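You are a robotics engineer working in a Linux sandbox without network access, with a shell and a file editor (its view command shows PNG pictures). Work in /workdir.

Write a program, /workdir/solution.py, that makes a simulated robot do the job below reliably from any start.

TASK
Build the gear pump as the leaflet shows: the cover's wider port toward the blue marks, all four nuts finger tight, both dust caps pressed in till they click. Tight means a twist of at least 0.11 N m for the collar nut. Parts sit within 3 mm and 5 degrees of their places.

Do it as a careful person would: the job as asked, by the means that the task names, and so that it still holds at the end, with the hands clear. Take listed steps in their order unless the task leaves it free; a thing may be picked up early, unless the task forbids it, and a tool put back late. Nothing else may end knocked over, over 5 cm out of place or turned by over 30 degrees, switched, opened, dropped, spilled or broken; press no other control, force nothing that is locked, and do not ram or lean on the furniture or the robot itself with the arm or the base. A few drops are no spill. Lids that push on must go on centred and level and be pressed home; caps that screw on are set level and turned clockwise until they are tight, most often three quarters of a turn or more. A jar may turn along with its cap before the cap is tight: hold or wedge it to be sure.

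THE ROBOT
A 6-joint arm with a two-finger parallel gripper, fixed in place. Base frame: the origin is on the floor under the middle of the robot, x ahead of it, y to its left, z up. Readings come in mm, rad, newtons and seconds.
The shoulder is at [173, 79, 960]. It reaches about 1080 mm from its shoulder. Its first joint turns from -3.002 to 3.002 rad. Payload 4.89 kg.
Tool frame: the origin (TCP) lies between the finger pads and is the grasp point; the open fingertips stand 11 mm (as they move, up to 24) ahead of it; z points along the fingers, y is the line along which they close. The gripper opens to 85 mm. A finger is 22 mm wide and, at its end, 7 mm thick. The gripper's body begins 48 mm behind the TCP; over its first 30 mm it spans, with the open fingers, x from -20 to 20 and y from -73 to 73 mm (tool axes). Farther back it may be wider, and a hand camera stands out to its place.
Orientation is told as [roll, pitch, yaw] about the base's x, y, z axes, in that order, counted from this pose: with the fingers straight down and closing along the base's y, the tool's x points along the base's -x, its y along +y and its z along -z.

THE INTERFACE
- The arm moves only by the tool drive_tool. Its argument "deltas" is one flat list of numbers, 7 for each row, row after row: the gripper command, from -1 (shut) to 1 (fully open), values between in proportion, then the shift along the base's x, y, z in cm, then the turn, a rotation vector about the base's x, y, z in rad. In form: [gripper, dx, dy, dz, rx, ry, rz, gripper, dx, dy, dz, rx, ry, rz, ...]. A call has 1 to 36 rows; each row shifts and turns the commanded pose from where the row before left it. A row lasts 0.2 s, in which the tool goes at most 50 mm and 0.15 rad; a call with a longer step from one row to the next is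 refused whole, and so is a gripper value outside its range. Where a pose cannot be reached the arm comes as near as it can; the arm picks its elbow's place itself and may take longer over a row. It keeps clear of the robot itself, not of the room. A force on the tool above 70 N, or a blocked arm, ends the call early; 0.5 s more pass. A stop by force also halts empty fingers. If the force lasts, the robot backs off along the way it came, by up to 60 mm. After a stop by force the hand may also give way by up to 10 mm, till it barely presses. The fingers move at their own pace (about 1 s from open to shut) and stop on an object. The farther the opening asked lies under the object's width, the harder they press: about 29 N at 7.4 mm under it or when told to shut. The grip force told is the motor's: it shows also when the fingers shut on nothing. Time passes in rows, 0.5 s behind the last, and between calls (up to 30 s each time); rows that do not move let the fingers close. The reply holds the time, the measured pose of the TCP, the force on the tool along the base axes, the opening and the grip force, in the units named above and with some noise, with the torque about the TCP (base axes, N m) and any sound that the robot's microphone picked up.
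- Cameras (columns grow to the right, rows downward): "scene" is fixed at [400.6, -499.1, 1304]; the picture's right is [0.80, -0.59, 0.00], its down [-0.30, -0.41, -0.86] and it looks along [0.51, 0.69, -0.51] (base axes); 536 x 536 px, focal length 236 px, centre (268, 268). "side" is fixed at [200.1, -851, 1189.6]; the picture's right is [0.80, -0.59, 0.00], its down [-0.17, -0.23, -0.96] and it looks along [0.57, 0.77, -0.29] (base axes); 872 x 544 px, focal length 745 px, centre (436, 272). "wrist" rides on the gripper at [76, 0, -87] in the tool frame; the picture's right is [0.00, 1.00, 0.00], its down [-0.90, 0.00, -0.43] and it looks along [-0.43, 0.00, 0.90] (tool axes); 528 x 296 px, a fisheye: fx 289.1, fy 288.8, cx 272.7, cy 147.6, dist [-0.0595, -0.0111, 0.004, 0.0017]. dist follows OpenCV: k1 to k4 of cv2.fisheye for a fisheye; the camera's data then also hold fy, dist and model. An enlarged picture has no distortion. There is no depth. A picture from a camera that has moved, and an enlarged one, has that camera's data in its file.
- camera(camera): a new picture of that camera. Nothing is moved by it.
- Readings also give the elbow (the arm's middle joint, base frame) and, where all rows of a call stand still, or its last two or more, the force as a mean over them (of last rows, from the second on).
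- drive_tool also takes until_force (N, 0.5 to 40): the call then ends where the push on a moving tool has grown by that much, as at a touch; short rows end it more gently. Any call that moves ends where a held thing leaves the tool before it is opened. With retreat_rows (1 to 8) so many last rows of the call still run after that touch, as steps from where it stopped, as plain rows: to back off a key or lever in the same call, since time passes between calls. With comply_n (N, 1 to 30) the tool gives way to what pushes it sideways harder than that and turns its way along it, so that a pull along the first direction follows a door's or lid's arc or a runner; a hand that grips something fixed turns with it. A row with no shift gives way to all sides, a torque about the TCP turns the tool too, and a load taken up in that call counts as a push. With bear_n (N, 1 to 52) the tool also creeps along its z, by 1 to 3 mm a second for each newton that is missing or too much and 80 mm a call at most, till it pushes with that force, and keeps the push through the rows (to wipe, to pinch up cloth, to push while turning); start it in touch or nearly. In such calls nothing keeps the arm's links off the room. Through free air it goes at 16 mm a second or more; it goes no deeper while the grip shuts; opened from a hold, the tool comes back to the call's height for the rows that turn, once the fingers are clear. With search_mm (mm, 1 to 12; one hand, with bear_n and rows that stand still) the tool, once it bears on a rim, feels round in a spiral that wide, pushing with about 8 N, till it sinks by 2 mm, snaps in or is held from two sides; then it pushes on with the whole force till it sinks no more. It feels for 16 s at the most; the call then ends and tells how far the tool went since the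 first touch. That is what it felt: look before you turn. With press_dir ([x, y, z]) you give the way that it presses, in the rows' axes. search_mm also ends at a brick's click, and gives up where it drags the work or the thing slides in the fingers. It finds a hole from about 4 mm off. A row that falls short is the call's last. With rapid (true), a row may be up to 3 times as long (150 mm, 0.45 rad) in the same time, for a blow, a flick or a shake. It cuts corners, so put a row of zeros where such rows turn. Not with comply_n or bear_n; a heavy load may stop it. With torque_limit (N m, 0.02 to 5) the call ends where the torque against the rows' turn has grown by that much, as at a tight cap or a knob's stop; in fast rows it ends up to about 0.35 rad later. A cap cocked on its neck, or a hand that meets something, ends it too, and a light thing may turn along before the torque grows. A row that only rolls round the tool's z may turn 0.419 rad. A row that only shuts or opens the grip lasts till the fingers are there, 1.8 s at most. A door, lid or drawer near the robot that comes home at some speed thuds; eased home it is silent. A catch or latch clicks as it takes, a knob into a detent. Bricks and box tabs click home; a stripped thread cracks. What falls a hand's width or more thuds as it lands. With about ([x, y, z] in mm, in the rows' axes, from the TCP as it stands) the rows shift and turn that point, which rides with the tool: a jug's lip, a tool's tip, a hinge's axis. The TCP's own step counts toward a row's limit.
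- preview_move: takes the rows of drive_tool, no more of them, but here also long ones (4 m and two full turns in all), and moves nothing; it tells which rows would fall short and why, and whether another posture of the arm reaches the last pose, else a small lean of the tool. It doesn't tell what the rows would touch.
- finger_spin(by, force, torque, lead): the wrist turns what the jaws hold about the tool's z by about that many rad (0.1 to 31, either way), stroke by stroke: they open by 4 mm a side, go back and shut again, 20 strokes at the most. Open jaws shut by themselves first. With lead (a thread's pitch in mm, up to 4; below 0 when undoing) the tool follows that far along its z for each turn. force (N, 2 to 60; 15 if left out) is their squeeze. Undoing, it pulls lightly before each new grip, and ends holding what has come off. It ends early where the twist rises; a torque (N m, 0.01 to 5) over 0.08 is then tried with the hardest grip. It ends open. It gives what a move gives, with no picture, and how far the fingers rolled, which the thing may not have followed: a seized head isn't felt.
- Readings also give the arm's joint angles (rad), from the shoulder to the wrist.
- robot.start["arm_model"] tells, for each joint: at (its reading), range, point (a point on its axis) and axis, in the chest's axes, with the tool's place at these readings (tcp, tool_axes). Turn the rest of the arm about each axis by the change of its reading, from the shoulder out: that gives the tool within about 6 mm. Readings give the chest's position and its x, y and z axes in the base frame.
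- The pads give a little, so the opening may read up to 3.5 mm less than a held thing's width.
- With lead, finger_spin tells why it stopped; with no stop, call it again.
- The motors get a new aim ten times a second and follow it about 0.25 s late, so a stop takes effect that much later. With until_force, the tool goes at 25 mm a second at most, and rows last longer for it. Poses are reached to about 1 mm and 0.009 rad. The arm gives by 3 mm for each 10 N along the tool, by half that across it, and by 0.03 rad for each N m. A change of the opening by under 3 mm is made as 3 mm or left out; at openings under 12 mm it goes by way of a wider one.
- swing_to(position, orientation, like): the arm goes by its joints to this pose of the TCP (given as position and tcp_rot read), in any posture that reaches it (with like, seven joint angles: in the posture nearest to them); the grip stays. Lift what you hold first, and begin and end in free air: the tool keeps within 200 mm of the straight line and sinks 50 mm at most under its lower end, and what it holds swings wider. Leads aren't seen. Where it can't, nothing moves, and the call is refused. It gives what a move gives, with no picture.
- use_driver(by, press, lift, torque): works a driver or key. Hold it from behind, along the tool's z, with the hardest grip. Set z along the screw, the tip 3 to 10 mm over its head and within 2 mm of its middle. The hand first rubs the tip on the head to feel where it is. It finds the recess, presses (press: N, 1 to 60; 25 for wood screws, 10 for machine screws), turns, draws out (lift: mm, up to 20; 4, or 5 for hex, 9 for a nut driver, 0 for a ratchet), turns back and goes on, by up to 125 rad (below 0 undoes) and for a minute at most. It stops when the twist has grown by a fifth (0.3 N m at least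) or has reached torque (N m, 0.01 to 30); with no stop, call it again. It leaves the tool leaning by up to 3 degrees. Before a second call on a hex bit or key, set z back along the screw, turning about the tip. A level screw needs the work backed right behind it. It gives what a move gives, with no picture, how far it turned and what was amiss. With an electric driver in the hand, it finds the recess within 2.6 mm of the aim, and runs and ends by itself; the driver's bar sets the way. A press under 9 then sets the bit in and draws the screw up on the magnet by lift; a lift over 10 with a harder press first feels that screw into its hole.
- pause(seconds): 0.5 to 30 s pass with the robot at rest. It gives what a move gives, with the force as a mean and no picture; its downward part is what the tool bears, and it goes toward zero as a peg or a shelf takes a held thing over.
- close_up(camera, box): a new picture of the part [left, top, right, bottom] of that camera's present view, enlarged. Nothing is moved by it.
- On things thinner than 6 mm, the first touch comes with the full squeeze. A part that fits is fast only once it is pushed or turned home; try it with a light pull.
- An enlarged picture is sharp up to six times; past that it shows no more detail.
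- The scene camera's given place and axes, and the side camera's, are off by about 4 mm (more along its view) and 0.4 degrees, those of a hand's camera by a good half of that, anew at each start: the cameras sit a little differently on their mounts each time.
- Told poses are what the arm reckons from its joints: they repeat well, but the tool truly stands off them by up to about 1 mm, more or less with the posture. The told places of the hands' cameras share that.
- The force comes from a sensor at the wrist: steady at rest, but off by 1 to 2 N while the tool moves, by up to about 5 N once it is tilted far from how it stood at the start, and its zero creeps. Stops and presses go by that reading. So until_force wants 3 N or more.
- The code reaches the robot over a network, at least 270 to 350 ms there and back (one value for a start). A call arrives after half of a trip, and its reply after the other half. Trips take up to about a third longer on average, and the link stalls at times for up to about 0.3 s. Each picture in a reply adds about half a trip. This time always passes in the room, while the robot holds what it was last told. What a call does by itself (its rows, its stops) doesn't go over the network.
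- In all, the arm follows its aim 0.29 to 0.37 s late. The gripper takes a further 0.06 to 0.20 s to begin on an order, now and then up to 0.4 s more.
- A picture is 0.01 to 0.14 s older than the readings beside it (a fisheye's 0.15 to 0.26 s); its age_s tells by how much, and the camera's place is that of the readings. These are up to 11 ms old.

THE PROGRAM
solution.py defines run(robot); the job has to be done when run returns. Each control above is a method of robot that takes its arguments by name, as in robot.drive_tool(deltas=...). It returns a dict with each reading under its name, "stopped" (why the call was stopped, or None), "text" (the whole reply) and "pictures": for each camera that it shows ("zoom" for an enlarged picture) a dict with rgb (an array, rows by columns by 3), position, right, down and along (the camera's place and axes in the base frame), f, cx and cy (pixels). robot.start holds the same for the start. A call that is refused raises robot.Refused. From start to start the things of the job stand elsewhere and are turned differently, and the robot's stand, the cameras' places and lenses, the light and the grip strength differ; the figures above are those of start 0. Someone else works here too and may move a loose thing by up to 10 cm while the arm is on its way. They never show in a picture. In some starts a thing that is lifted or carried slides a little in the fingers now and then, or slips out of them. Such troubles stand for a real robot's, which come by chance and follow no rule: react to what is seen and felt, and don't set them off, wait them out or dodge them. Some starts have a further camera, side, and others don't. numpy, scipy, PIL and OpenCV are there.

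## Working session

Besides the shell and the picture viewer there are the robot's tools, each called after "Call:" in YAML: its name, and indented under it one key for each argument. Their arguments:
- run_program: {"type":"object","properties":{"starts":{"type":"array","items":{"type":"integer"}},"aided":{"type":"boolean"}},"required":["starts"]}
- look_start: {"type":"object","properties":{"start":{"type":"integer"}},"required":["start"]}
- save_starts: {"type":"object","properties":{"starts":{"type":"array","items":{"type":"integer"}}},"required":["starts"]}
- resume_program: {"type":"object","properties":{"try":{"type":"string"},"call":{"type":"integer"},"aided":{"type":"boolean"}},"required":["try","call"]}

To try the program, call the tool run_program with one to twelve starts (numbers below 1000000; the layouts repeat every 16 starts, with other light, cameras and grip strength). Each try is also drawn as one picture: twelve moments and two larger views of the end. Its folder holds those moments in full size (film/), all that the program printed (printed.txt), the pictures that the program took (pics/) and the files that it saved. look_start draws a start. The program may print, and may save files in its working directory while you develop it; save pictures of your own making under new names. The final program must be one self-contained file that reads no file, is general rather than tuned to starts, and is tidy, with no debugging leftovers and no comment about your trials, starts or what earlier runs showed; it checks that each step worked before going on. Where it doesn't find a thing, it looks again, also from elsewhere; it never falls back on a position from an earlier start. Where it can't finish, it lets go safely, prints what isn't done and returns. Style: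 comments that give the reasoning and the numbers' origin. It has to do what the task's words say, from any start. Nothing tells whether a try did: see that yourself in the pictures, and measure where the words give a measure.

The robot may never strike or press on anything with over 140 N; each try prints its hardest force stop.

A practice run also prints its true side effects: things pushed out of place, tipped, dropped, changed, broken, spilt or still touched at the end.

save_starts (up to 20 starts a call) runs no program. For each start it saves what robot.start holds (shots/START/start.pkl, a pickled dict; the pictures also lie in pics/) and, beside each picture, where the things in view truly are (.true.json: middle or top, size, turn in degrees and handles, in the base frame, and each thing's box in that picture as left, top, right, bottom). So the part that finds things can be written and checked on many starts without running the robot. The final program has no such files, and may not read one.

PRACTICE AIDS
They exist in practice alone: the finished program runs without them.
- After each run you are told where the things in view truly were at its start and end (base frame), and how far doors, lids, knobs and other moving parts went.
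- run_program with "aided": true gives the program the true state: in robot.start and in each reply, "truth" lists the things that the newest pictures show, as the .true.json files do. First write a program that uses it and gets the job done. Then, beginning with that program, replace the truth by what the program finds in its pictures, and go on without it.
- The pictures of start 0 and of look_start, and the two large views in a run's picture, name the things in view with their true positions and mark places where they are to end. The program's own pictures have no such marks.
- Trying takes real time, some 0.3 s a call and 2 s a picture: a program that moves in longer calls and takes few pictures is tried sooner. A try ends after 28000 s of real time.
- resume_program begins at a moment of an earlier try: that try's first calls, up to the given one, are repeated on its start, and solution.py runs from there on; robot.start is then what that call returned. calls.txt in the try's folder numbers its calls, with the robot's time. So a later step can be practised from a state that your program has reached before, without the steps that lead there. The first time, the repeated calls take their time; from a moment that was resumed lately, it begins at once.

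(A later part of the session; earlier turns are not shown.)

Call:
run_program:
  starts: [114,102,110,101,104,97,100,99]

```text
start 114: the program ran to its end; ended at 1744 s after 438 calls; force stops 0; side effects: none; picture: runs/027_start114/film.png
truly, at the start (base frame, mm): dowel pin middle [834.0, -439.0, 775.0], turned -91.0 degrees; dowel pin middle [834.0, -481.0, 775.0], turned -91.0 degrees; drive gear middle [989.0, -202.0, 779.0], turned 163.0 degrees; idler gear middle [835.0, -391.0, 795.0], turned -91.0 degrees; thick gear housing middle [938.0, 241.0, 750.0], turned 122.0 degrees; centre plate middle [740.0, 173.0, 745.0], turned 1.0 degrees; narrow gear middle [689.0, -405.0, 745.0], turned 109.0 degrees; thin gear housing middle [753.0, 29.0, 745.0], turned 178.0 degrees; pump cover middle [982.0, 42.0, 752.0], turned 47.0 degrees; collar nut middle [698.0, -519.0, 748.0], turned 134.0 degrees; collar nut middle [682.0, -86.0, 748.0], turned 131.0 degrees; collar nut middle [873.0, -213.0, 748.0], turned 169.0 degrees; collar nut middle [1050.0, -375.0, 748.0], turned 156.0 degrees; inlet dust cap middle [815.0, -106.0, 751.0], turned 65.0 degrees; outlet dust cap middle [1057.0, -225.0, 749.0], turned -57.0 degrees
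truly, at the end (base frame, mm): dowel pin middle [880.0, -64.0, 803.0], turned -61.0 degrees; dowel pin middle [880.0, -136.0, 803.0], turned -60.0 degrees; drive gear middle [880.0, -87.0, 793.0], turned 54.0 degrees; idler gear middle [880.0, -113.0, 803.0], turned -144.0 degrees; thick gear housing middle [880.0, -100.0, 796.0], turned 90.0 degrees; centre plate middle [880.0, -100.0, 811.0], turned -90.0 degrees; narrow gear middle [880.0, -113.0, 821.0], turned 64.0 degrees; thin gear housing middle [880.0, -100.0, 821.0], turned 90.0 degrees; pump cover middle [880.0, -100.0, 838.0], turned -90.0 degrees; collar nut middle [860.0, -134.0, 858.0], turned 57.0 degrees; collar nut middle [900.0, -134.0, 858.0], turned 61.0 degrees; collar nut middle [860.0, -66.0, 858.0], turned -1.0 degrees; collar nut middle [900.0, -66.0, 858.0], turned 56.0 degrees; inlet dust cap middle [880.0, -87.0, 854.0], turned 140.0 degrees; outlet dust cap middle [880.0, -114.0, 854.0], turned -89.0 degrees; leaflet middle [1191.0, -42.0, 873.0], turned -88.0 degrees
BUILT
0.5/0.90 -0.1/0.96 -0.4/0.82 0.6/0.86 0.1/0.93 -0.3/0.85 -0.7/0.93 -0.2/0.91 -0.1/0.92 0.0/0.80 0.7/0.97 0.0/0.99 0.9/0.99 -0.1/0.97 0.1/0.93 0.5/0.90 cpu 155

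start 102: the program ran to its end; ended at 2245 s after 550 calls; force stops 0; side effects: none; picture: runs/027_start102/film.png
truly, at the start (base frame, mm): dowel pin middle [860.0, -284.0, 775.0], turned -99.0 degrees; dowel pin middle [854.0, -326.0, 775.0], turned -99.0 degrees; drive gear middle [774.0, -292.0, 779.0], turned -72.0 degrees; idler gear middle [868.0, -237.0, 795.0], turned -99.0 degrees; thick gear housing middle [925.0, 310.0, 750.0], turned -5.0 degrees; centre plate middle [794.0, 342.0, 745.0], turned -103.0 degrees; narrow gear middle [669.0, -159.0, 745.0], turned 39.0 degrees; narrow gear middle [791.0, -154.0, 745.0], turned -110.0 degrees; thin gear housing middle [700.0, 209.0, 745.0], turned -157.0 degrees; pump cover middle [987.0, 416.0, 752.0], turned 79.0 degrees; collar nut middle [813.0, 146.0, 748.0], turned -22.0 degrees; collar nut middle [773.0, 83.0, 748.0], turned 65.0 degrees; collar nut middle [769.0, 12.0, 748.0], turned 97.0 degrees; collar nut middle [836.0, -85.0, 748.0], turned 119.0 degrees; inlet dust cap middle [667.0, -379.0, 751.0], turned 2.0 degrees; outlet dust cap middle [946.0, -127.0, 749.0], turned -169.0 degrees
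truly, at the end (base frame, mm): dowel pin middle [880.0, 86.0, 802.0], turned -74.0 degrees; dowel pin middle [880.0, 14.0, 802.0], turned -70.0 degrees; drive gear middle [880.0, 63.0, 793.0], turned 50.0 degrees; idler gear middle [880.0, 37.0, 803.0], turned -175.0 degrees; thick gear housing middle [880.0, 50.0, 796.0], turned 90.0 degrees; centre plate middle [880.0, 50.0, 811.0], turned -90.0 degrees; narrow gear middle [880.0, 38.0, 821.0], turned -42.0 degrees; narrow gear middle [880.0, 63.0, 821.0], turned -9.0 degrees; thin gear housing middle [880.0, 50.0, 821.0], turned 90.0 degrees; pump cover middle [880.0, 50.0, 838.0], turned -90.0 degrees; collar nut middle [860.0, 16.0, 858.0], turned -65.0 degrees; collar nut middle [860.0, 84.0, 858.0], turned -61.0 degrees; collar nut middle [900.0, 84.0, 858.0], turned 177.0 degrees; collar nut middle [900.0, 16.0, 858.0], turned -119.0 degrees; inlet dust cap middle [880.0, 63.0, 854.0], turned -58.0 degrees; outlet dust cap middle [880.0, 36.0, 854.0], turned -90.0 degrees
Trouble with the thin housing: a move ended early: stopped in row 20: the held thing left the tool; the commanded pose is now the measured one.
  seek0 thin housing ([137.0, 36.0, -37.0], 'up 1.00', 0.79)
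  push cover True
Trouble with the collar nut: the collar nut is not where it was.
BUILT
0.3/0.92 0.1/0.95 0.3/0.86 0.1/0.83 0.3/0.91 -0.3/0.86 -0.1/0.93 -0.1/0.90 0.1/0.94 0.0/0.81 0.5/0.97 -0.1/0.99 0.2/0.98 -0.1/0.99 0.8/0.91 0.4/0.92 cpu 246

start 110: the simulator could not run this start; take another

start 101: the program ran to its end; ended at 1632 s after 415 calls; force stops 0; side effects: none; picture: runs/027_start101/film.png
truly, at the start (base frame, mm): dowel pin middle [706.0, -364.0, 775.0], turned -106.0 degrees; dowel pin middle [694.0, -404.0, 775.0], turned -106.0 degrees; drive gear middle [736.0, -185.0, 754.0], turned -80.0 degrees; idler gear middle [720.0, -318.0, 795.0], turned -106.0 degrees; thick gear housing middle [583.0, -79.0, 750.0], turned 93.0 degrees; centre plate middle [660.0, 122.0, 745.0], turned -13.0 degrees; narrow gear middle [612.0, -229.0, 745.0], turned -90.0 degrees; narrow gear middle [757.0, -198.0, 745.0], turned 178.0 degrees; thin gear housing middle [812.0, 122.0, 745.0], turned 153.0 degrees; pump cover middle [728.0, 313.0, 752.0], turned 1.0 degrees; collar nut middle [707.0, -203.0, 748.0], turned 103.0 degrees; collar nut middle [658.0, -132.0, 748.0], turned -156.0 degrees; collar nut middle [799.0, -427.0, 748.0], turned -132.0 degrees; collar nut middle [664.0, -461.0, 748.0], turned -48.0 degrees; inlet dust cap middle [744.0, -490.0, 751.0], turned 90.0 degrees; outlet dust cap middle [649.0, -176.0, 749.0], turned -76.0 degrees
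truly, at the end (base frame, mm): dowel pin middle [730.0, -14.0, 802.0], turned -73.0 degrees; dowel pin middle [730.0, -86.0, 802.0], turned -74.0 degrees; drive gear middle [730.0, -38.0, 793.0], turned -53.0 degrees; idler gear middle [730.0, -63.0, 803.0], turned 179.0 degrees; thick gear housing middle [730.0, -51.0, 796.0], turned 90.0 degrees; centre plate middle [730.0, -51.0, 811.0], turned -90.0 degrees; narrow gear middle [730.0, -63.0, 821.0], turned -153.0 degrees; narrow gear middle [730.0, -37.0, 821.0], turned -81.0 degrees; thin gear housing middle [730.0, -50.0, 821.0], turned 90.0 degrees; pump cover middle [730.0, -50.0, 838.0], turned -90.0 degrees; collar nut middle [750.0, -84.0, 858.0], turned -6.0 degrees; collar nut middle [710.0, -16.0, 858.0], turned 106.0 degrees; collar nut middle [750.0, -16.0, 858.0], turned 160.0 degrees; collar nut middle [710.0, -84.0, 858.0], turned -137.0 degrees; inlet dust cap middle [730.0, -37.0, 854.0], turned 30.0 degrees; outlet dust cap middle [730.0, -64.0, 854.0], turned -89.0 degrees
BUILT
0.6/0.87 0.5/0.96 0.1/0.79 0.1/0.82 0.3/0.91 0.4/0.91 -0.5/0.94 -0.4/0.91 0.3/0.93 0.0/0.77 0.1/0.97 0.2/0.97 -0.2/0.95 0.3/0.96 0.8/0.89 0.4/0.88 cpu 142

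start 104: the simulator could not run this start; take another

start 97: the program ran to its end; ended at 1922 s after 502 calls; force stops 0; side effects: none; picture: runs/027_start97/film.png
truly, at the start (base frame, mm): dowel pin middle [827.0, -279.0, 775.0], turned -90.0 degrees; dowel pin middle [827.0, -321.0, 775.0], turned -90.0 degrees; drive gear middle [694.0, -270.0, 779.0], turned -158.0 degrees; idler gear middle [827.0, -231.0, 795.0], turned -90.0 degrees; thick gear housing middle [568.0, 76.0, 750.0], turned 4.0 degrees; centre plate middle [618.0, 272.0, 745.0], turned 60.0 degrees; narrow gear middle [544.0, 159.0, 745.0], turned -61.0 degrees; narrow gear middle [710.0, -406.0, 745.0], turned 46.0 degrees; thin gear housing middle [554.0, -124.0, 745.0], turned -113.0 degrees; pump cover middle [839.0, 307.0, 752.0], turned 133.0 degrees; collar nut middle [540.0, -342.0, 748.0], turned -165.0 degrees; collar nut middle [769.0, 127.0, 748.0], turned 159.0 degrees; collar nut middle [650.0, -365.0, 748.0], turned 85.0 degrees; collar nut middle [605.0, -290.0, 748.0], turned 121.0 degrees; inlet dust cap middle [539.0, -211.0, 751.0], turned -172.0 degrees; outlet dust cap middle [796.0, -91.0, 749.0], turned -68.0 degrees
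truly, at the end (base frame, mm): dowel pin middle [730.0, 36.0, 803.0], turned -74.0 degrees; dowel pin middle [730.0, -36.0, 803.0], turned -74.0 degrees; drive gear middle [730.0, 13.0, 793.0], turned -52.0 degrees; idler gear middle [730.0, -13.0, 803.0], turned -180.0 degrees; thick gear housing middle [730.0, -1.0, 796.0], turned -90.0 degrees; centre plate middle [731.0, 0.0, 811.0], turned 90.0 degrees; narrow gear middle [730.0, 13.0, 821.0], turned 24.0 degrees; narrow gear middle [731.0, -13.0, 821.0], turned -10.0 degrees; thin gear housing middle [730.0, 0.0, 821.0], turned 90.0 degrees; pump cover middle [731.0, 0.0, 838.0], turned -90.0 degrees; collar nut middle [710.0, -34.0, 858.0], turned 112.0 degrees; collar nut middle [710.0, 34.0, 858.0], turned -124.0 degrees; collar nut middle [750.0, 34.0, 858.0], turned 171.0 degrees; collar nut middle [750.0, -34.0, 858.0], turned 56.0 degrees; inlet dust cap middle [731.0, 13.0, 854.0], turned 128.0 degrees; outlet dust cap middle [731.0, -14.0, 854.0], turned -90.0 degrees
Trouble with the centre plate: a move ended early: stopped in row 13: the held thing left the tool; the commanded pose is now the measured one.
Trouble with the centre plate: a move ended early: stopped in row 9: the held thing left the tool; the commanded pose is now the measured one.
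BUILT
0.3/0.95 0.5/0.95 0.5/0.86 0.7/0.85 -0.0/0.92 -0.2/0.88 0.1/0.94 -0.3/0.93 0.4/0.94 0.0/0.86 -0.2/0.98 0.6/0.99 -0.1/0.99 -0.2/0.97 1.1/0.94 1.0/0.96 cpu 204

start 100: the program ran to its end; ended at 1706 s after 438 calls; force stops 0; side effects: none; picture: runs/027_start100/film.png
truly, at the start (base frame, mm): dowel pin middle [819.0, -459.0, 775.0], turned -79.0 degrees; dowel pin middle [827.0, -500.0, 775.0], turned -79.0 degrees; drive gear middle [921.0, -16.0, 779.0], turned -67.0 degrees; idler gear middle [810.0, -412.0, 795.0], turned -79.0 degrees; thick gear housing middle [664.0, 25.0, 750.0], turned 13.0 degrees; centre plate middle [814.0, 302.0, 745.0], turned 155.0 degrees; narrow gear middle [937.0, -147.0, 745.0], turned -24.0 degrees; narrow gear middle [920.0, -384.0, 745.0], turned 26.0 degrees; thin gear housing middle [625.0, -245.0, 745.0], turned 95.0 degrees; pump cover middle [899.0, 111.0, 752.0], turned 87.0 degrees; collar nut middle [745.0, -45.0, 748.0], turned 161.0 degrees; collar nut middle [713.0, -500.0, 748.0], turned -67.0 degrees; collar nut middle [809.0, -263.0, 748.0], turned 148.0 degrees; collar nut middle [888.0, -190.0, 748.0], turned 6.0 degrees; inlet dust cap middle [698.0, -202.0, 751.0], turned -119.0 degrees; outlet dust cap middle [847.0, -227.0, 749.0], turned 73.0 degrees
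truly, at the end (base frame, mm): dowel pin middle [830.0, -64.0, 802.0], turned -45.0 degrees; dowel pin middle [830.0, -136.0, 803.0], turned -45.0 degrees; drive gear middle [830.0, -87.0, 793.0], turned -162.0 degrees; idler gear middle [830.0, -113.0, 803.0], turned -143.0 degrees; thick gear housing middle [830.0, -100.0, 796.0], turned -90.0 degrees; centre plate middle [830.0, -100.0, 811.0], turned 90.0 degrees; narrow gear middle [830.0, -87.0, 821.0], turned 63.0 degrees; narrow gear middle [830.0, -113.0, 821.0], turned -44.0 degrees; thin gear housing middle [830.0, -100.0, 821.0], turned 90.0 degrees; pump cover middle [830.0, -100.0, 838.0], turned -90.0 degrees; collar nut middle [810.0, -66.0, 858.0], turned -124.0 degrees; collar nut middle [810.0, -134.0, 858.0], turned -127.0 degrees; collar nut middle [850.0, -66.0, 858.0], turned 52.0 degrees; collar nut middle [850.0, -134.0, 858.0], turned -62.0 degrees; inlet dust cap middle [830.0, -87.0, 854.0], turned 165.0 degrees; outlet dust cap middle [830.0, -114.0, 854.0], turned -90.0 degrees
Trouble with the collar nut: the collar nut is not where it was.
BUILT
0.1/0.95 0.3/0.90 0.2/0.86 0.3/0.85 -0.2/0.93 -0.5/0.90 -0.3/0.95 0.1/0.91 0.1/0.94 0.0/0.86 -0.1/0.96 -0.2/1.00 0.0/1.00 0.6/0.99 1.0/0.92 0.7/0.95 cpu 180

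start 99: the program ran to its end; ended at 1651 s after 403 calls; force stops 0; side effects: none; picture: runs/027_start99/film.png
truly, at the start (base frame, mm): dowel pin middle [761.0, 117.0, 775.0], turned -20.0 degrees; dowel pin middle [800.0, 103.0, 775.0], turned -20.0 degrees; drive gear middle [357.0, 432.0, 779.0], turned -136.0 degrees; idler gear middle [716.0, 133.0, 795.0], turned -20.0 degrees; thick gear housing middle [448.0, 522.0, 750.0], turned -76.0 degrees; centre plate middle [179.0, 650.0, 745.0], turned -170.0 degrees; narrow gear middle [606.0, 272.0, 745.0], turned 5.0 degrees; narrow gear middle [394.0, 214.0, 745.0], turned -57.0 degrees; thin gear housing middle [456.0, 285.0, 745.0], turned 101.0 degrees; pump cover middle [432.0, 741.0, 752.0], turned -83.0 degrees; collar nut middle [326.0, 369.0, 748.0], turned -173.0 degrees; collar nut middle [628.0, 100.0, 748.0], turned -68.0 degrees; collar nut middle [872.0, 221.0, 748.0], turned 51.0 degrees; collar nut middle [530.0, 181.0, 748.0], turned -22.0 degrees; inlet dust cap middle [667.0, 43.0, 751.0], turned -131.0 degrees; outlet dust cap middle [754.0, 255.0, 749.0], turned -110.0 degrees
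truly, at the end (base frame, mm): dowel pin middle [491.0, 400.0, 802.0], turned 15.0 degrees; dowel pin middle [542.0, 350.0, 802.0], turned 15.0 degrees; drive gear middle [507.0, 384.0, 793.0], turned -45.0 degrees; idler gear middle [525.0, 366.0, 803.0], turned -63.0 degrees; thick gear housing middle [516.0, 375.0, 796.0], turned 135.0 degrees; centre plate middle [516.0, 375.0, 811.0], turned 135.0 degrees; narrow gear middle [507.0, 384.0, 821.0], turned 111.0 degrees; narrow gear middle [526.0, 366.0, 821.0], turned 72.0 degrees; thin gear housing middle [516.0, 375.0, 821.0], turned -45.0 degrees; pump cover middle [516.0, 375.0, 838.0], turned -45.0 degrees; collar nut middle [478.0, 385.0, 858.0], turned 154.0 degrees; collar nut middle [506.0, 413.0, 858.0], turned -98.0 degrees; collar nut middle [526.0, 337.0, 858.0], turned 26.0 degrees; collar nut middle [554.0, 365.0, 858.0], turned -25.0 degrees; inlet dust cap middle [506.0, 384.0, 854.0], turned -176.0 degrees; outlet dust cap middle [526.0, 365.0, 854.0], turned 135.0 degrees
BUILT
0.3/0.88 0.3/0.92 0.1/0.85 0.4/0.88 -0.0/0.93 -0.2/0.87 -0.7/0.95 -0.5/0.93 0.3/0.88 0.0/0.88 0.1/0.99 0.4/0.99 0.3/1.00 -0.2/0.98 0.4/0.96 -0.3/0.96 cpu 141
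```

```bash
cd /workdir; cp -r src dev/src_v5; ls runs | tail -8; awk 'length>120{print FILENAME": "FNR": "length}' src/*.py; python3 -m pyflakes --version 2>&1 | head -1; cat dev/inj.py; cat dev/build.sh
```

```text
027_start100
027_start101
027_start102
027_start104
027_start110
027_start114
027_start97
027_start99
python3.13: No module named pyflakes
INJ=dict(p=0.55,seen=None,mode=None,rows=0,steps=collections.Counter(),rng=None)
_spied=spied
def spied(robot):
    c=_spied(robot); real=robot.drive_tool
    INJ['rng']=rng=np.random.default_rng(int(np.asarray(robot.start['pictures']['wrist']['rgb']).sum())%100000)
    class R:
        start=robot.start; Refused=robot.Refused
        def __getattr__(s,n): return getattr(robot,n)
        def drive_tool(s,deltas,**k):
            if not (c.held and c.arm.holds): return real(deltas=deltas,**k)
            if INJ['seen'] is not c.held:
                INJ['seen']=c.held; INJ['rows']=0; INJ['mode']=None; n=len(c.built)
                if rng.random()<INJ['p']*(0.15 if INJ['steps'][n] else 1)*(0.5 if c.held.kind is NUT else 1):
                    INJ['mode']=('rows',rng.integers(4,22)) if rng.random()<0.3 else ('near',rng.uniform(25,100))
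            rows=np.array(deltas).reshape(-1,7); P=c.arm.tool[:3,3]+10*np.cumsum(rows[:,1:4],0)
            if INJ['mode'] and not (k and rows[:,3].sum()<=0):
                hit=(INJ['rows']+np.arange(len(rows))>=INJ['mode'][1]) if INJ['mode'][0]=='rows' else (length((P-c.fixture.middle)[:,:2])<INJ['mode'][1])&(length(rows[:,1:3])>0.1)
                if hit.any():
                    i=min(int(hit.argmax()),32); rows=np.vstack([rows,np.zeros((3,7))])[:i+3].copy(); rows[i:,0]=min(1,2*(c.arm.opening+12)/85-1); rows[i+2:,1:]=0
                    INJ['mode']=None; INJ['steps'][len(c.built)]+=1
                    r=dict(real(deltas=rows.ravel().tolist())); r['stopped']='INJ'; return r
            INJ['rows']+=len(rows)
            return real(deltas=deltas,**k)
    c.robot.r=R(); return c
#!/bin/bash
# build.sh [extra files]: solution.py from src plus development extras
cd /workdir; cat src/[a-y]_*.py "$@" > solution.py; python3 -m py_compile solution.py && echo built $(wc -l < solution.py) lines
```

View /workdir/runs/027_start114/film.png

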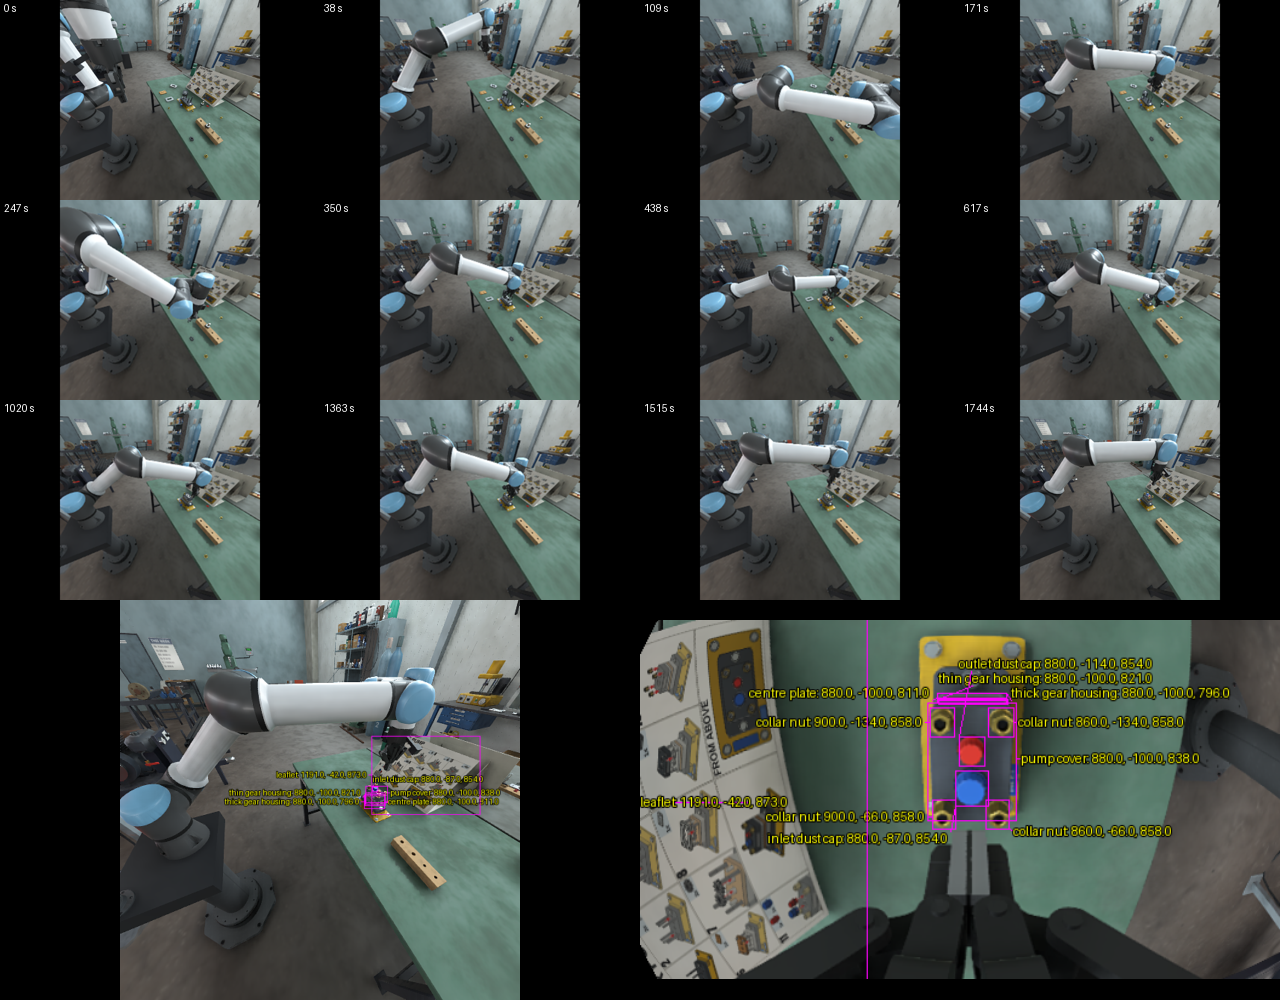

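```bash
cd /workdir; dev/build.sh dev/x_dbg.py dev/inj.py dev/e9.py
```

```text
built 2164 lines
```

Call:
run_program:
  starts: [16,20,26,29]
  aided: true

```text
start 16: the program ran to its end; ended at 7674 s after 2416 calls; force stops 0; side effects: none; picture: runs/028_start16/film.png
truly, at the start (base frame, mm): dowel pin middle [876.0, -373.0, 775.0], turned -94.0 degrees; dowel pin middle [873.0, -414.0, 775.0], turned -94.0 degrees; drive gear middle [889.0, -3.0, 779.0], turned 83.0 degrees; idler gear middle [880.0, -325.0, 795.0], turned -94.0 degrees; thick gear housing middle [694.0, -1.0, 750.0], turned 99.0 degrees; centre plate middle [745.0, 218.0, 745.0], turned 45.0 degrees; narrow gear middle [921.0, -201.0, 745.0], turned -83.0 degrees; narrow gear middle [777.0, -179.0, 745.0], turned 103.0 degrees; thin gear housing middle [967.0, 205.0, 745.0], turned -83.0 degrees; pump cover middle [635.0, 135.0, 752.0], turned 100.0 degrees; collar nut middle [668.0, -295.0, 748.0], turned 62.0 degrees; collar nut middle [832.0, 99.0, 748.0], turned -87.0 degrees; collar nut middle [936.0, -455.0, 748.0], turned 71.0 degrees; collar nut middle [851.0, -187.0, 748.0], turned 175.0 degrees; inlet dust cap middle [759.0, -83.0, 751.0], turned -82.0 degrees; outlet dust cap middle [936.0, -113.0, 749.0], turned 129.0 degrees
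truly, at the end (base frame, mm): dowel pin middle [830.0, -14.0, 803.0], turned -53.0 degrees; dowel pin middle [830.0, -86.0, 803.0], turned -67.0 degrees; drive gear middle [830.0, -37.0, 793.0], turned 162.0 degrees; idler gear middle [830.0, -63.0, 803.0], turned 37.0 degrees; thick gear housing middle [830.0, -50.0, 796.0], turned -90.0 degrees; centre plate middle [830.0, -50.0, 811.0], turned 90.0 degrees; narrow gear middle [831.0, -63.0, 821.0], turned -8.0 degrees; narrow gear middle [830.0, -38.0, 821.0], turned -9.0 degrees; thin gear housing middle [830.0, -51.0, 821.0], turned 90.0 degrees; pump cover middle [831.0, -50.0, 838.0], turned -90.0 degrees; collar nut middle [850.0, -84.0, 858.0], turned -7.0 degrees; collar nut middle [850.0, -16.0, 858.0], turned -16.0 degrees; collar nut middle [810.0, -84.0, 858.0], turned -14.0 degrees; collar nut middle [810.0, -16.0, 858.0], turned 110.0 degrees; inlet dust cap middle [831.0, -37.0, 854.0], turned 26.0 degrees; outlet dust cap middle [992.0, -119.0, 749.0], turned -179.0 degrees
 it was.
 survey 3 missing ['cover', 'red cap']
Trouble with the cover: the cover is not where it was.
Trouble with the cover: the cover is not where it was.
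Trouble with the cover: the cover is not where it was.
Trouble with the cover: the cover is not where it was.
 survey 4 missing ['cover', 'red cap']
Trouble with the cover: the cover is not where it was.
Trouble with the cover: the cover is not where it was.
  seek24 cover ([80.0, 211.0, -18.0], 'up 0.00', 0.59)
  seek25 cover ([158.0, 113.0, -16.0], 'up 0.01', 0.58)
  push cover True
Trouble with the cover: the cover is not where it was.
  seek27 cover ([102.0, 105.0, -18.0], 'up -0.01', 0.51)
  seek28 cover ([155.0, 112.0, -16.0], 'up 0.01', 0.58)
  push cover True
  seek29 cover ([203.0, 95.0, -16.0], 'up 0.01', 0.63)
Trouble with the cover: the cover did not come up: stopped in row 20: the held thing left the tool; the commanded pose is now the measured one.
 survey 5 missing ['red cap']
Trouble with the collar nut: a move ended early: INJ.
Trouble with the collar nut: the fingers closed to 6.0 mm, not on the collar nut.
Trouble with the collar nut: the fingers closed to 6.0 mm, not on the collar nut.
Trouble with the collar nut: the fingers closed to 17.2 mm, not on the collar nut.
 survey 6 missing ['red cap']
  push collar nut True
Trouble with the red cap: no red cap is to be seen.
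Trouble with the red cap: IndexError('list index out of range').
Trouble with the red cap: IndexError('list index out of range').
Trouble with the red cap: IndexError('list index out of range').
 survey 7 missing ['red cap']
Trouble with the red cap: IndexError('list index out of range').
Trouble with the red cap: IndexError('list index out of range').
Trouble with the red cap: IndexError('list index out of range').
Trouble with the red cap: IndexError('list index out of range').
 survey 8 missing ['red cap']
Trouble with the red cap: IndexError('list index out of range').
Trouble with the red cap: IndexError('list index out of range').
Trouble with the red cap: IndexError('list index out of range').
Trouble with the red cap: IndexError('list index out of range').
 survey 9 missing ['red cap']
Trouble with the red cap: IndexError('list index out of range').
Trouble with the red cap: IndexError('list index out of range').
STOPPED IndexError('list index out of range') 15
0.5/0.90 -0.4/0.89 0.2/0.86 0.9/0.84 -0.1/0.90 -0.6/0.88 0.2/0.92 -0.2/0.92 0.1/0.93 0.0/0.92 -0.2/0.99 0.3/0.98 0.1/0.99 1.0/0.98 0.0/0.91 cpu 1794

start 20: the program ran to its end; ended at 3045 s after 861 calls; force stops 0; side effects: none; picture: runs/028_start20/film.png
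truly, at the start (base frame, mm): dowel pin middle [819.0, -459.0, 775.0], turned -79.0 degrees; dowel pin middle [827.0, -500.0, 775.0], turned -79.0 degrees; drive gear middle [921.0, -16.0, 779.0], turned -67.0 degrees; idler gear middle [809.0, -412.0, 795.0], turned -79.0 degrees; thick gear housing middle [664.0, 25.0, 750.0], turned 13.0 degrees; centre plate middle [814.0, 302.0, 745.0], turned 155.0 degrees; narrow gear middle [937.0, -147.0, 745.0], turned -24.0 degrees; narrow gear middle [920.0, -384.0, 745.0], turned 25.0 degrees; thin gear housing middle [625.0, -246.0, 745.0], turned 95.0 degrees; pump cover middle [899.0, 111.0, 752.0], turned 87.0 degrees; collar nut middle [745.0, -45.0, 748.0], turned 161.0 degrees; collar nut middle [712.0, -500.0, 748.0], turned -67.0 degrees; collar nut middle [809.0, -263.0, 748.0], turned 148.0 degrees; collar nut middle [888.0, -191.0, 748.0], turned 6.0 degrees; inlet dust cap middle [698.0, -202.0, 751.0], turned -119.0 degrees; outlet dust cap middle [847.0, -227.0, 749.0], turned 73.0 degrees
truly, at the end (base frame, mm): dowel pin middle [830.0, -64.0, 802.0], turned -45.0 degrees; dowel pin middle [830.0, -136.0, 802.0], turned -46.0 degrees; drive gear middle [830.0, -87.0, 793.0], turned 21.0 degrees; idler gear middle [830.0, -113.0, 803.0], turned 36.0 degrees; thick gear housing middle [830.0, -101.0, 796.0], turned 90.0 degrees; centre plate middle [830.0, -100.0, 811.0], turned 90.0 degrees; narrow gear middle [830.0, -87.0, 821.0], turned -117.0 degrees; narrow gear middle [830.0, -113.0, 821.0], turned -45.0 degrees; thin gear housing middle [830.0, -100.0, 821.0], turned 90.0 degrees; pump cover middle [830.0, -100.0, 838.0], turned -90.0 degrees; collar nut middle [810.0, -66.0, 858.0],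 turned 52.0 degrees; collar nut middle [810.0, -134.0, 858.0], turned -130.0 degrees; collar nut middle [850.0, -66.0, 858.0], turned 45.0 degrees; collar nut middle [850.0, -134.0, 858.0], turned -63.0 degrees; inlet dust cap middle [830.0, -87.0, 854.0], turned 166.0 degrees; outlet dust cap middle [830.0, -114.0, 854.0], turned -90.0 degrees
Trouble with the idler gear: a move ended early: INJ.
Trouble with the idler gear: the idler gear is not where it was.
Trouble with the idler gear: the fingers closed to 50.0 mm, not on the idler gear.
Trouble with the thick housing: a move ended early: INJ.
Trouble with the thick housing: the thick housing did not come up: INJ.
Trouble with the thick housing: the thick housing is not where it was.
Trouble with the centre plate: a move ended early: INJ.
  seek6 centre plate ([113.0, 3.0, -34.0], 'up -0.98', 0.71)
Trouble with the centre plate: the centre plate did not come up: INJ.
  seek7 centre plate ([116.0, -0.0, -33.0], 'up -0.99', 0.73)
Trouble with the narrow gear: a move ended early: INJ.
Trouble with the collar nut: the collar nut is not where it was.
BUILT
0.0/0.93 -0.1/0.91 0.3/0.86 0.3/0.84 -0.1/0.88 -0.5/0.84 0.5/0.92 0.1/0.93 0.0/0.94 0.0/0.84 0.4/0.99 -0.2/0.98 0.3/0.99 0.5/0.99 0.9/0.93 0.7/0.92 cpu 440

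start 26: the program ran to its end; ended at 3658 s after 1273 calls; force stops 0; side effects: none; picture: runs/028_start26/film.png
truly, at the start (base frame, mm): dowel pin middle [843.0, -229.0, 775.0], turned -124.0 degrees; dowel pin middle [820.0, -264.0, 775.0], turned -124.0 degrees; drive gear middle [770.0, -23.0, 779.0], turned 176.0 degrees; idler gear middle [871.0, -190.0, 795.0], turned -124.0 degrees; thick gear housing middle [878.0, 307.0, 750.0], turned 177.0 degrees; centre plate middle [779.0, 241.0, 745.0], turned 83.0 degrees; narrow gear middle [1022.0, -268.0, 745.0], turned -38.0 degrees; narrow gear middle [667.0, 43.0, 745.0], turned 163.0 degrees; thin gear housing middle [729.0, 458.0, 745.0], turned 133.0 degrees; pump cover middle [957.0, 432.0, 752.0], turned -136.0 degrees; collar nut middle [744.0, 160.0, 748.0], turned 102.0 degrees; collar nut middle [735.0, -134.0, 748.0], turned 71.0 degrees; collar nut middle [719.0, -87.0, 748.0], turned 108.0 degrees; collar nut middle [967.0, -370.0, 748.0], turned -154.0 degrees; inlet dust cap middle [961.0, -66.0, 751.0], turned -36.0 degrees; outlet dust cap middle [669.0, -88.0, 749.0], turned -163.0 degrees
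truly, at the end (base frame, mm): dowel pin middle [880.0, 64.0, 802.0], turned 174.0 degrees; dowel pin middle [880.0, 136.0, 803.0], turned -61.0 degrees; drive gear middle [880.0, 113.0, 793.0], turned -90.0 degrees; idler gear middle [880.0, 87.0, 803.0], turned 144.0 degrees; thick gear housing middle [880.0, 100.0, 796.0], turned -90.0 degrees; centre plate middle [880.0, 100.0, 811.0], turned 90.0 degrees; narrow gear middle [822.0, -270.0, 783.0], turned -86.0 degrees; narrow gear middle [880.0, 112.0, 821.0], turned 63.0 degrees; thin gear housing middle [729.0, 458.0, 745.0], turned 133.0 degrees; pump cover middle [957.0, 432.0, 752.0], turned -136.0 degrees; collar nut middle [744.0, 160.0, 748.0], turned 102.0 degrees; collar nut middle [735.0, -134.0, 748.0], turned 71.0 degrees; collar nut middle [719.0, -87.0, 748.0], turned 108.0 degrees; collar nut middle [967.0, -370.0, 748.0], turned -154.0 degrees; inlet dust cap middle [961.0, -66.0, 751.0], turned -36.0 degrees; outlet dust cap middle [669.0, -88.0, 749.0], turned -163.0 degrees
 dowel pin ([-450.0, 141.0, -11.0], 'up 0.90', 0.36)
Trouble with the dowel pin: the fingers closed to 0.0 mm, not on the dowel pin.
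  seek4 dowel pin ([-450.0, 140.0, -12.0], 'up 0.90', 0.34)
Trouble with the dowel pin: the fingers closed to 0.0 mm, not on the dowel pin.
  seek5 dowel pin False
  seek6 dowel pin False
 survey 2 missing ['dowel pin']
Trouble with the dowel pin: no dowel pin is to be seen.
 survey 3 missing []
Trouble with the dowel pin: the camera does not get near the dowel pin.
  seek7 dowel pin False
  seek8 dowel pin ([-450.0, 141.0, -12.0], 'up -0.89', 0.32)
  push dowel pin True
Trouble with the thick housing: the thick housing is not where it was.
Trouble with the centre plate: a move ended early: INJ.
  seek12 centre plate ([135.0, 53.0, -2.0], 'up 0.01', 0.57)
  seek13 centre plate ([179.0, 73.0, -0.0], 'up -0.00', 0.54)
  seek14 centre plate ([181.0, 72.0, -3.0], 'up 0.01', 0.61)
  seek15 centre plate ([180.0, 74.0, -2.0], 'up 0.01', 0.53)
  seek16 centre plate ([180.0, 73.0, -2.0], 'up -0.01', 0.55)
  seek17 centre plate ([181.0, 74.0, -2.0], 'up 0.00', 0.56)
  seek18 centre plate ([179.0, 73.0, -2.0], 'up -0.00', 0.54)
Trouble with the centre plate: the centre plate does not come to stand where it can be taken.
  seek19 centre plate ([182.0, 73.0, -3.0], 'up 0.01', 0.57)
  seek20 centre plate ([182.0, 73.0, -3.0], 'up -0.00', 0.54)
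  seek21 centre plate ([167.0, 86.0, -2.0], 'up -0.00', 0.53)
Trouble with the centre plate: the fingers closed to 66.3 mm, not on the centre plate.
  seek22 centre plate False
  seek23 centre plate False
 survey 4 missing ['centre plate']
Trouble with the centre plate: the cover is not where it was.
 survey 5 missing []
  push centre plate True
Trouble with the narrow gear: a move ended early: INJ.
Trouble with the narrow gear: a move ended early: INJ.
  seek26 narrow gear False
  seek27 narrow gear False
 survey 6 missing ['narrow gear']
Trouble with the narrow gear: no narrow gear is to be seen.
  seek28 narrow gear False
 survey 7 missing ['narrow gear']
Trouble with the narrow gear: no narrow gear is to be seen.
  seek29 narrow gear False
 survey 8 missing ['narrow gear']
Trouble with the narrow gear: no narrow gear is to be seen.
 survey 9 missing ['narrow gear']
  seek30 narrow gear False
 survey 10 missing ['narrow gear']
Trouble with the narrow gear: no narrow gear is to be seen.
STOPPED no narrow gear is to be seen 7
0.3/0.84 0.8/0.88 0.7/0.73 0.1/0.73 -0.0/0.88 -0.2/0.80 -0.6/0.80 cpu 951

start 29: the program ran to its end; ended at 3224 s after 1194 calls; force stops 0; side effects: none; picture: runs/028_start29/film.png
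truly, at the start (base frame, mm): dowel pin middle [776.0, -244.0, 775.0], turned -76.0 degrees; dowel pin middle [786.0, -285.0, 775.0], turned -76.0 degrees; drive gear middle [680.0, -359.0, 779.0], turned 69.0 degrees; idler gear middle [764.0, -197.0, 795.0], turned -76.0 degrees; thick gear housing middle [637.0, 166.0, 750.0], turned -179.0 degrees; centre plate middle [786.0, 163.0, 745.0], turned -38.0 degrees; narrow gear middle [871.0, -57.0, 745.0], turned 50.0 degrees; narrow gear middle [878.0, 90.0, 745.0], turned 179.0 degrees; thin gear housing middle [645.0, -64.0, 745.0], turned 164.0 degrees; pump cover middle [808.0, 358.0, 752.0], turned -163.0 degrees; collar nut middle [555.0, 129.0, 748.0], turned 58.0 degrees; collar nut middle [980.0, -147.0, 748.0], turned -162.0 degrees; collar nut middle [685.0, -230.0, 748.0], turned 105.0 degrees; collar nut middle [638.0, 68.0, 748.0], turned 109.0 degrees; inlet dust cap middle [930.0, -243.0, 751.0], turned -56.0 degrees; outlet dust cap middle [762.0, -427.0, 749.0], turned 152.0 degrees
truly, at the end (base frame, mm): 
Trouble with the dowel pin: a move ended early: INJ.
  seek0 dowel pin ([-9.0, -12.0, 5.0], 'up -0.03', 0.38)
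Trouble with the dowel pin: the dowel pin did not come up: stopped in row 3: the held thing left the tool; the commanded pose is now the measured one.
  seek1 dowel pin ([-9.0, -12.0, 5.0], 'up -0.02', 0.39)
Trouble with the dowel pin: the fingers closed to 0.0 mm, not on the dowel pin.
  seek2 dowel pin ([-9.0, -12.0, 5.0], 'up -0.01', 0.36)
Trouble with the dowel pin: the fingers closed to 0.0 mm, not on the dowel pin.
 survey 2 missing ['dowel pin']
  seek3 dowel pin ([-9.0, -7.0, 5.0], 'up -0.04', 0.4)
Trouble with the dowel pin: the fingers closed to 0.0 mm, not on the dowel pin.
  seek4 dowel pin ([-9.0, -10.0, 5.0], 'up 0.03', 0.4)
Trouble with the dowel pin: the fingers closed to 0.0 mm, not on the dowel pin.
  seek5 dowel pin ([-9.0, -13.0, 5.0], 'up -0.01', 0.37)
  push dowel pin True
Trouble with the dowel pin: a move ended early: INJ.
  push dowel pin False
  seek8 dowel pin False
Trouble with the dowel pin: the dowel pin is not to be seen where it was left.
 survey 3 missing ['dowel pin']
Trouble with the dowel pin: the dowel pin is not where it was.
  seek10 dowel pin False
  seek11 dowel pin False
 survey 4 missing ['dowel pin']
Trouble with the dowel pin: no dowel pin is to be seen.
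  seek12 dowel pin False
 survey 5 missing ['dowel pin']
Trouble with the dowel pin: the dowel pin is not where it was.
Trouble with the dowel pin: no dowel pin is to be seen.
  seek14 dowel pin False
 survey 6 missing ['dowel pin']
Trouble with the dowel pin: no dowel pin is to be seen.
  seek15 dowel pin False
 survey 7 missing []
Trouble with the dowel pin: the dowel pin is not where it was.
  seek16 dowel pin False
  seek17 dowel pin False
 survey 8 missing ['dowel pin']
Trouble with the dowel pin: no dowel pin is to be seen.
 survey 9 missing []
Trouble with the dowel pin: the dowel pin is not where it was.
  seek18 dowel pin False
  seek19 dowel pin False
 survey 10 missing ['dowel pin']
Trouble with the dowel pin: no dowel pin is to be seen.
STOPPED no dowel pin is to be seen 1
-0.0/0.97 cpu 846
```

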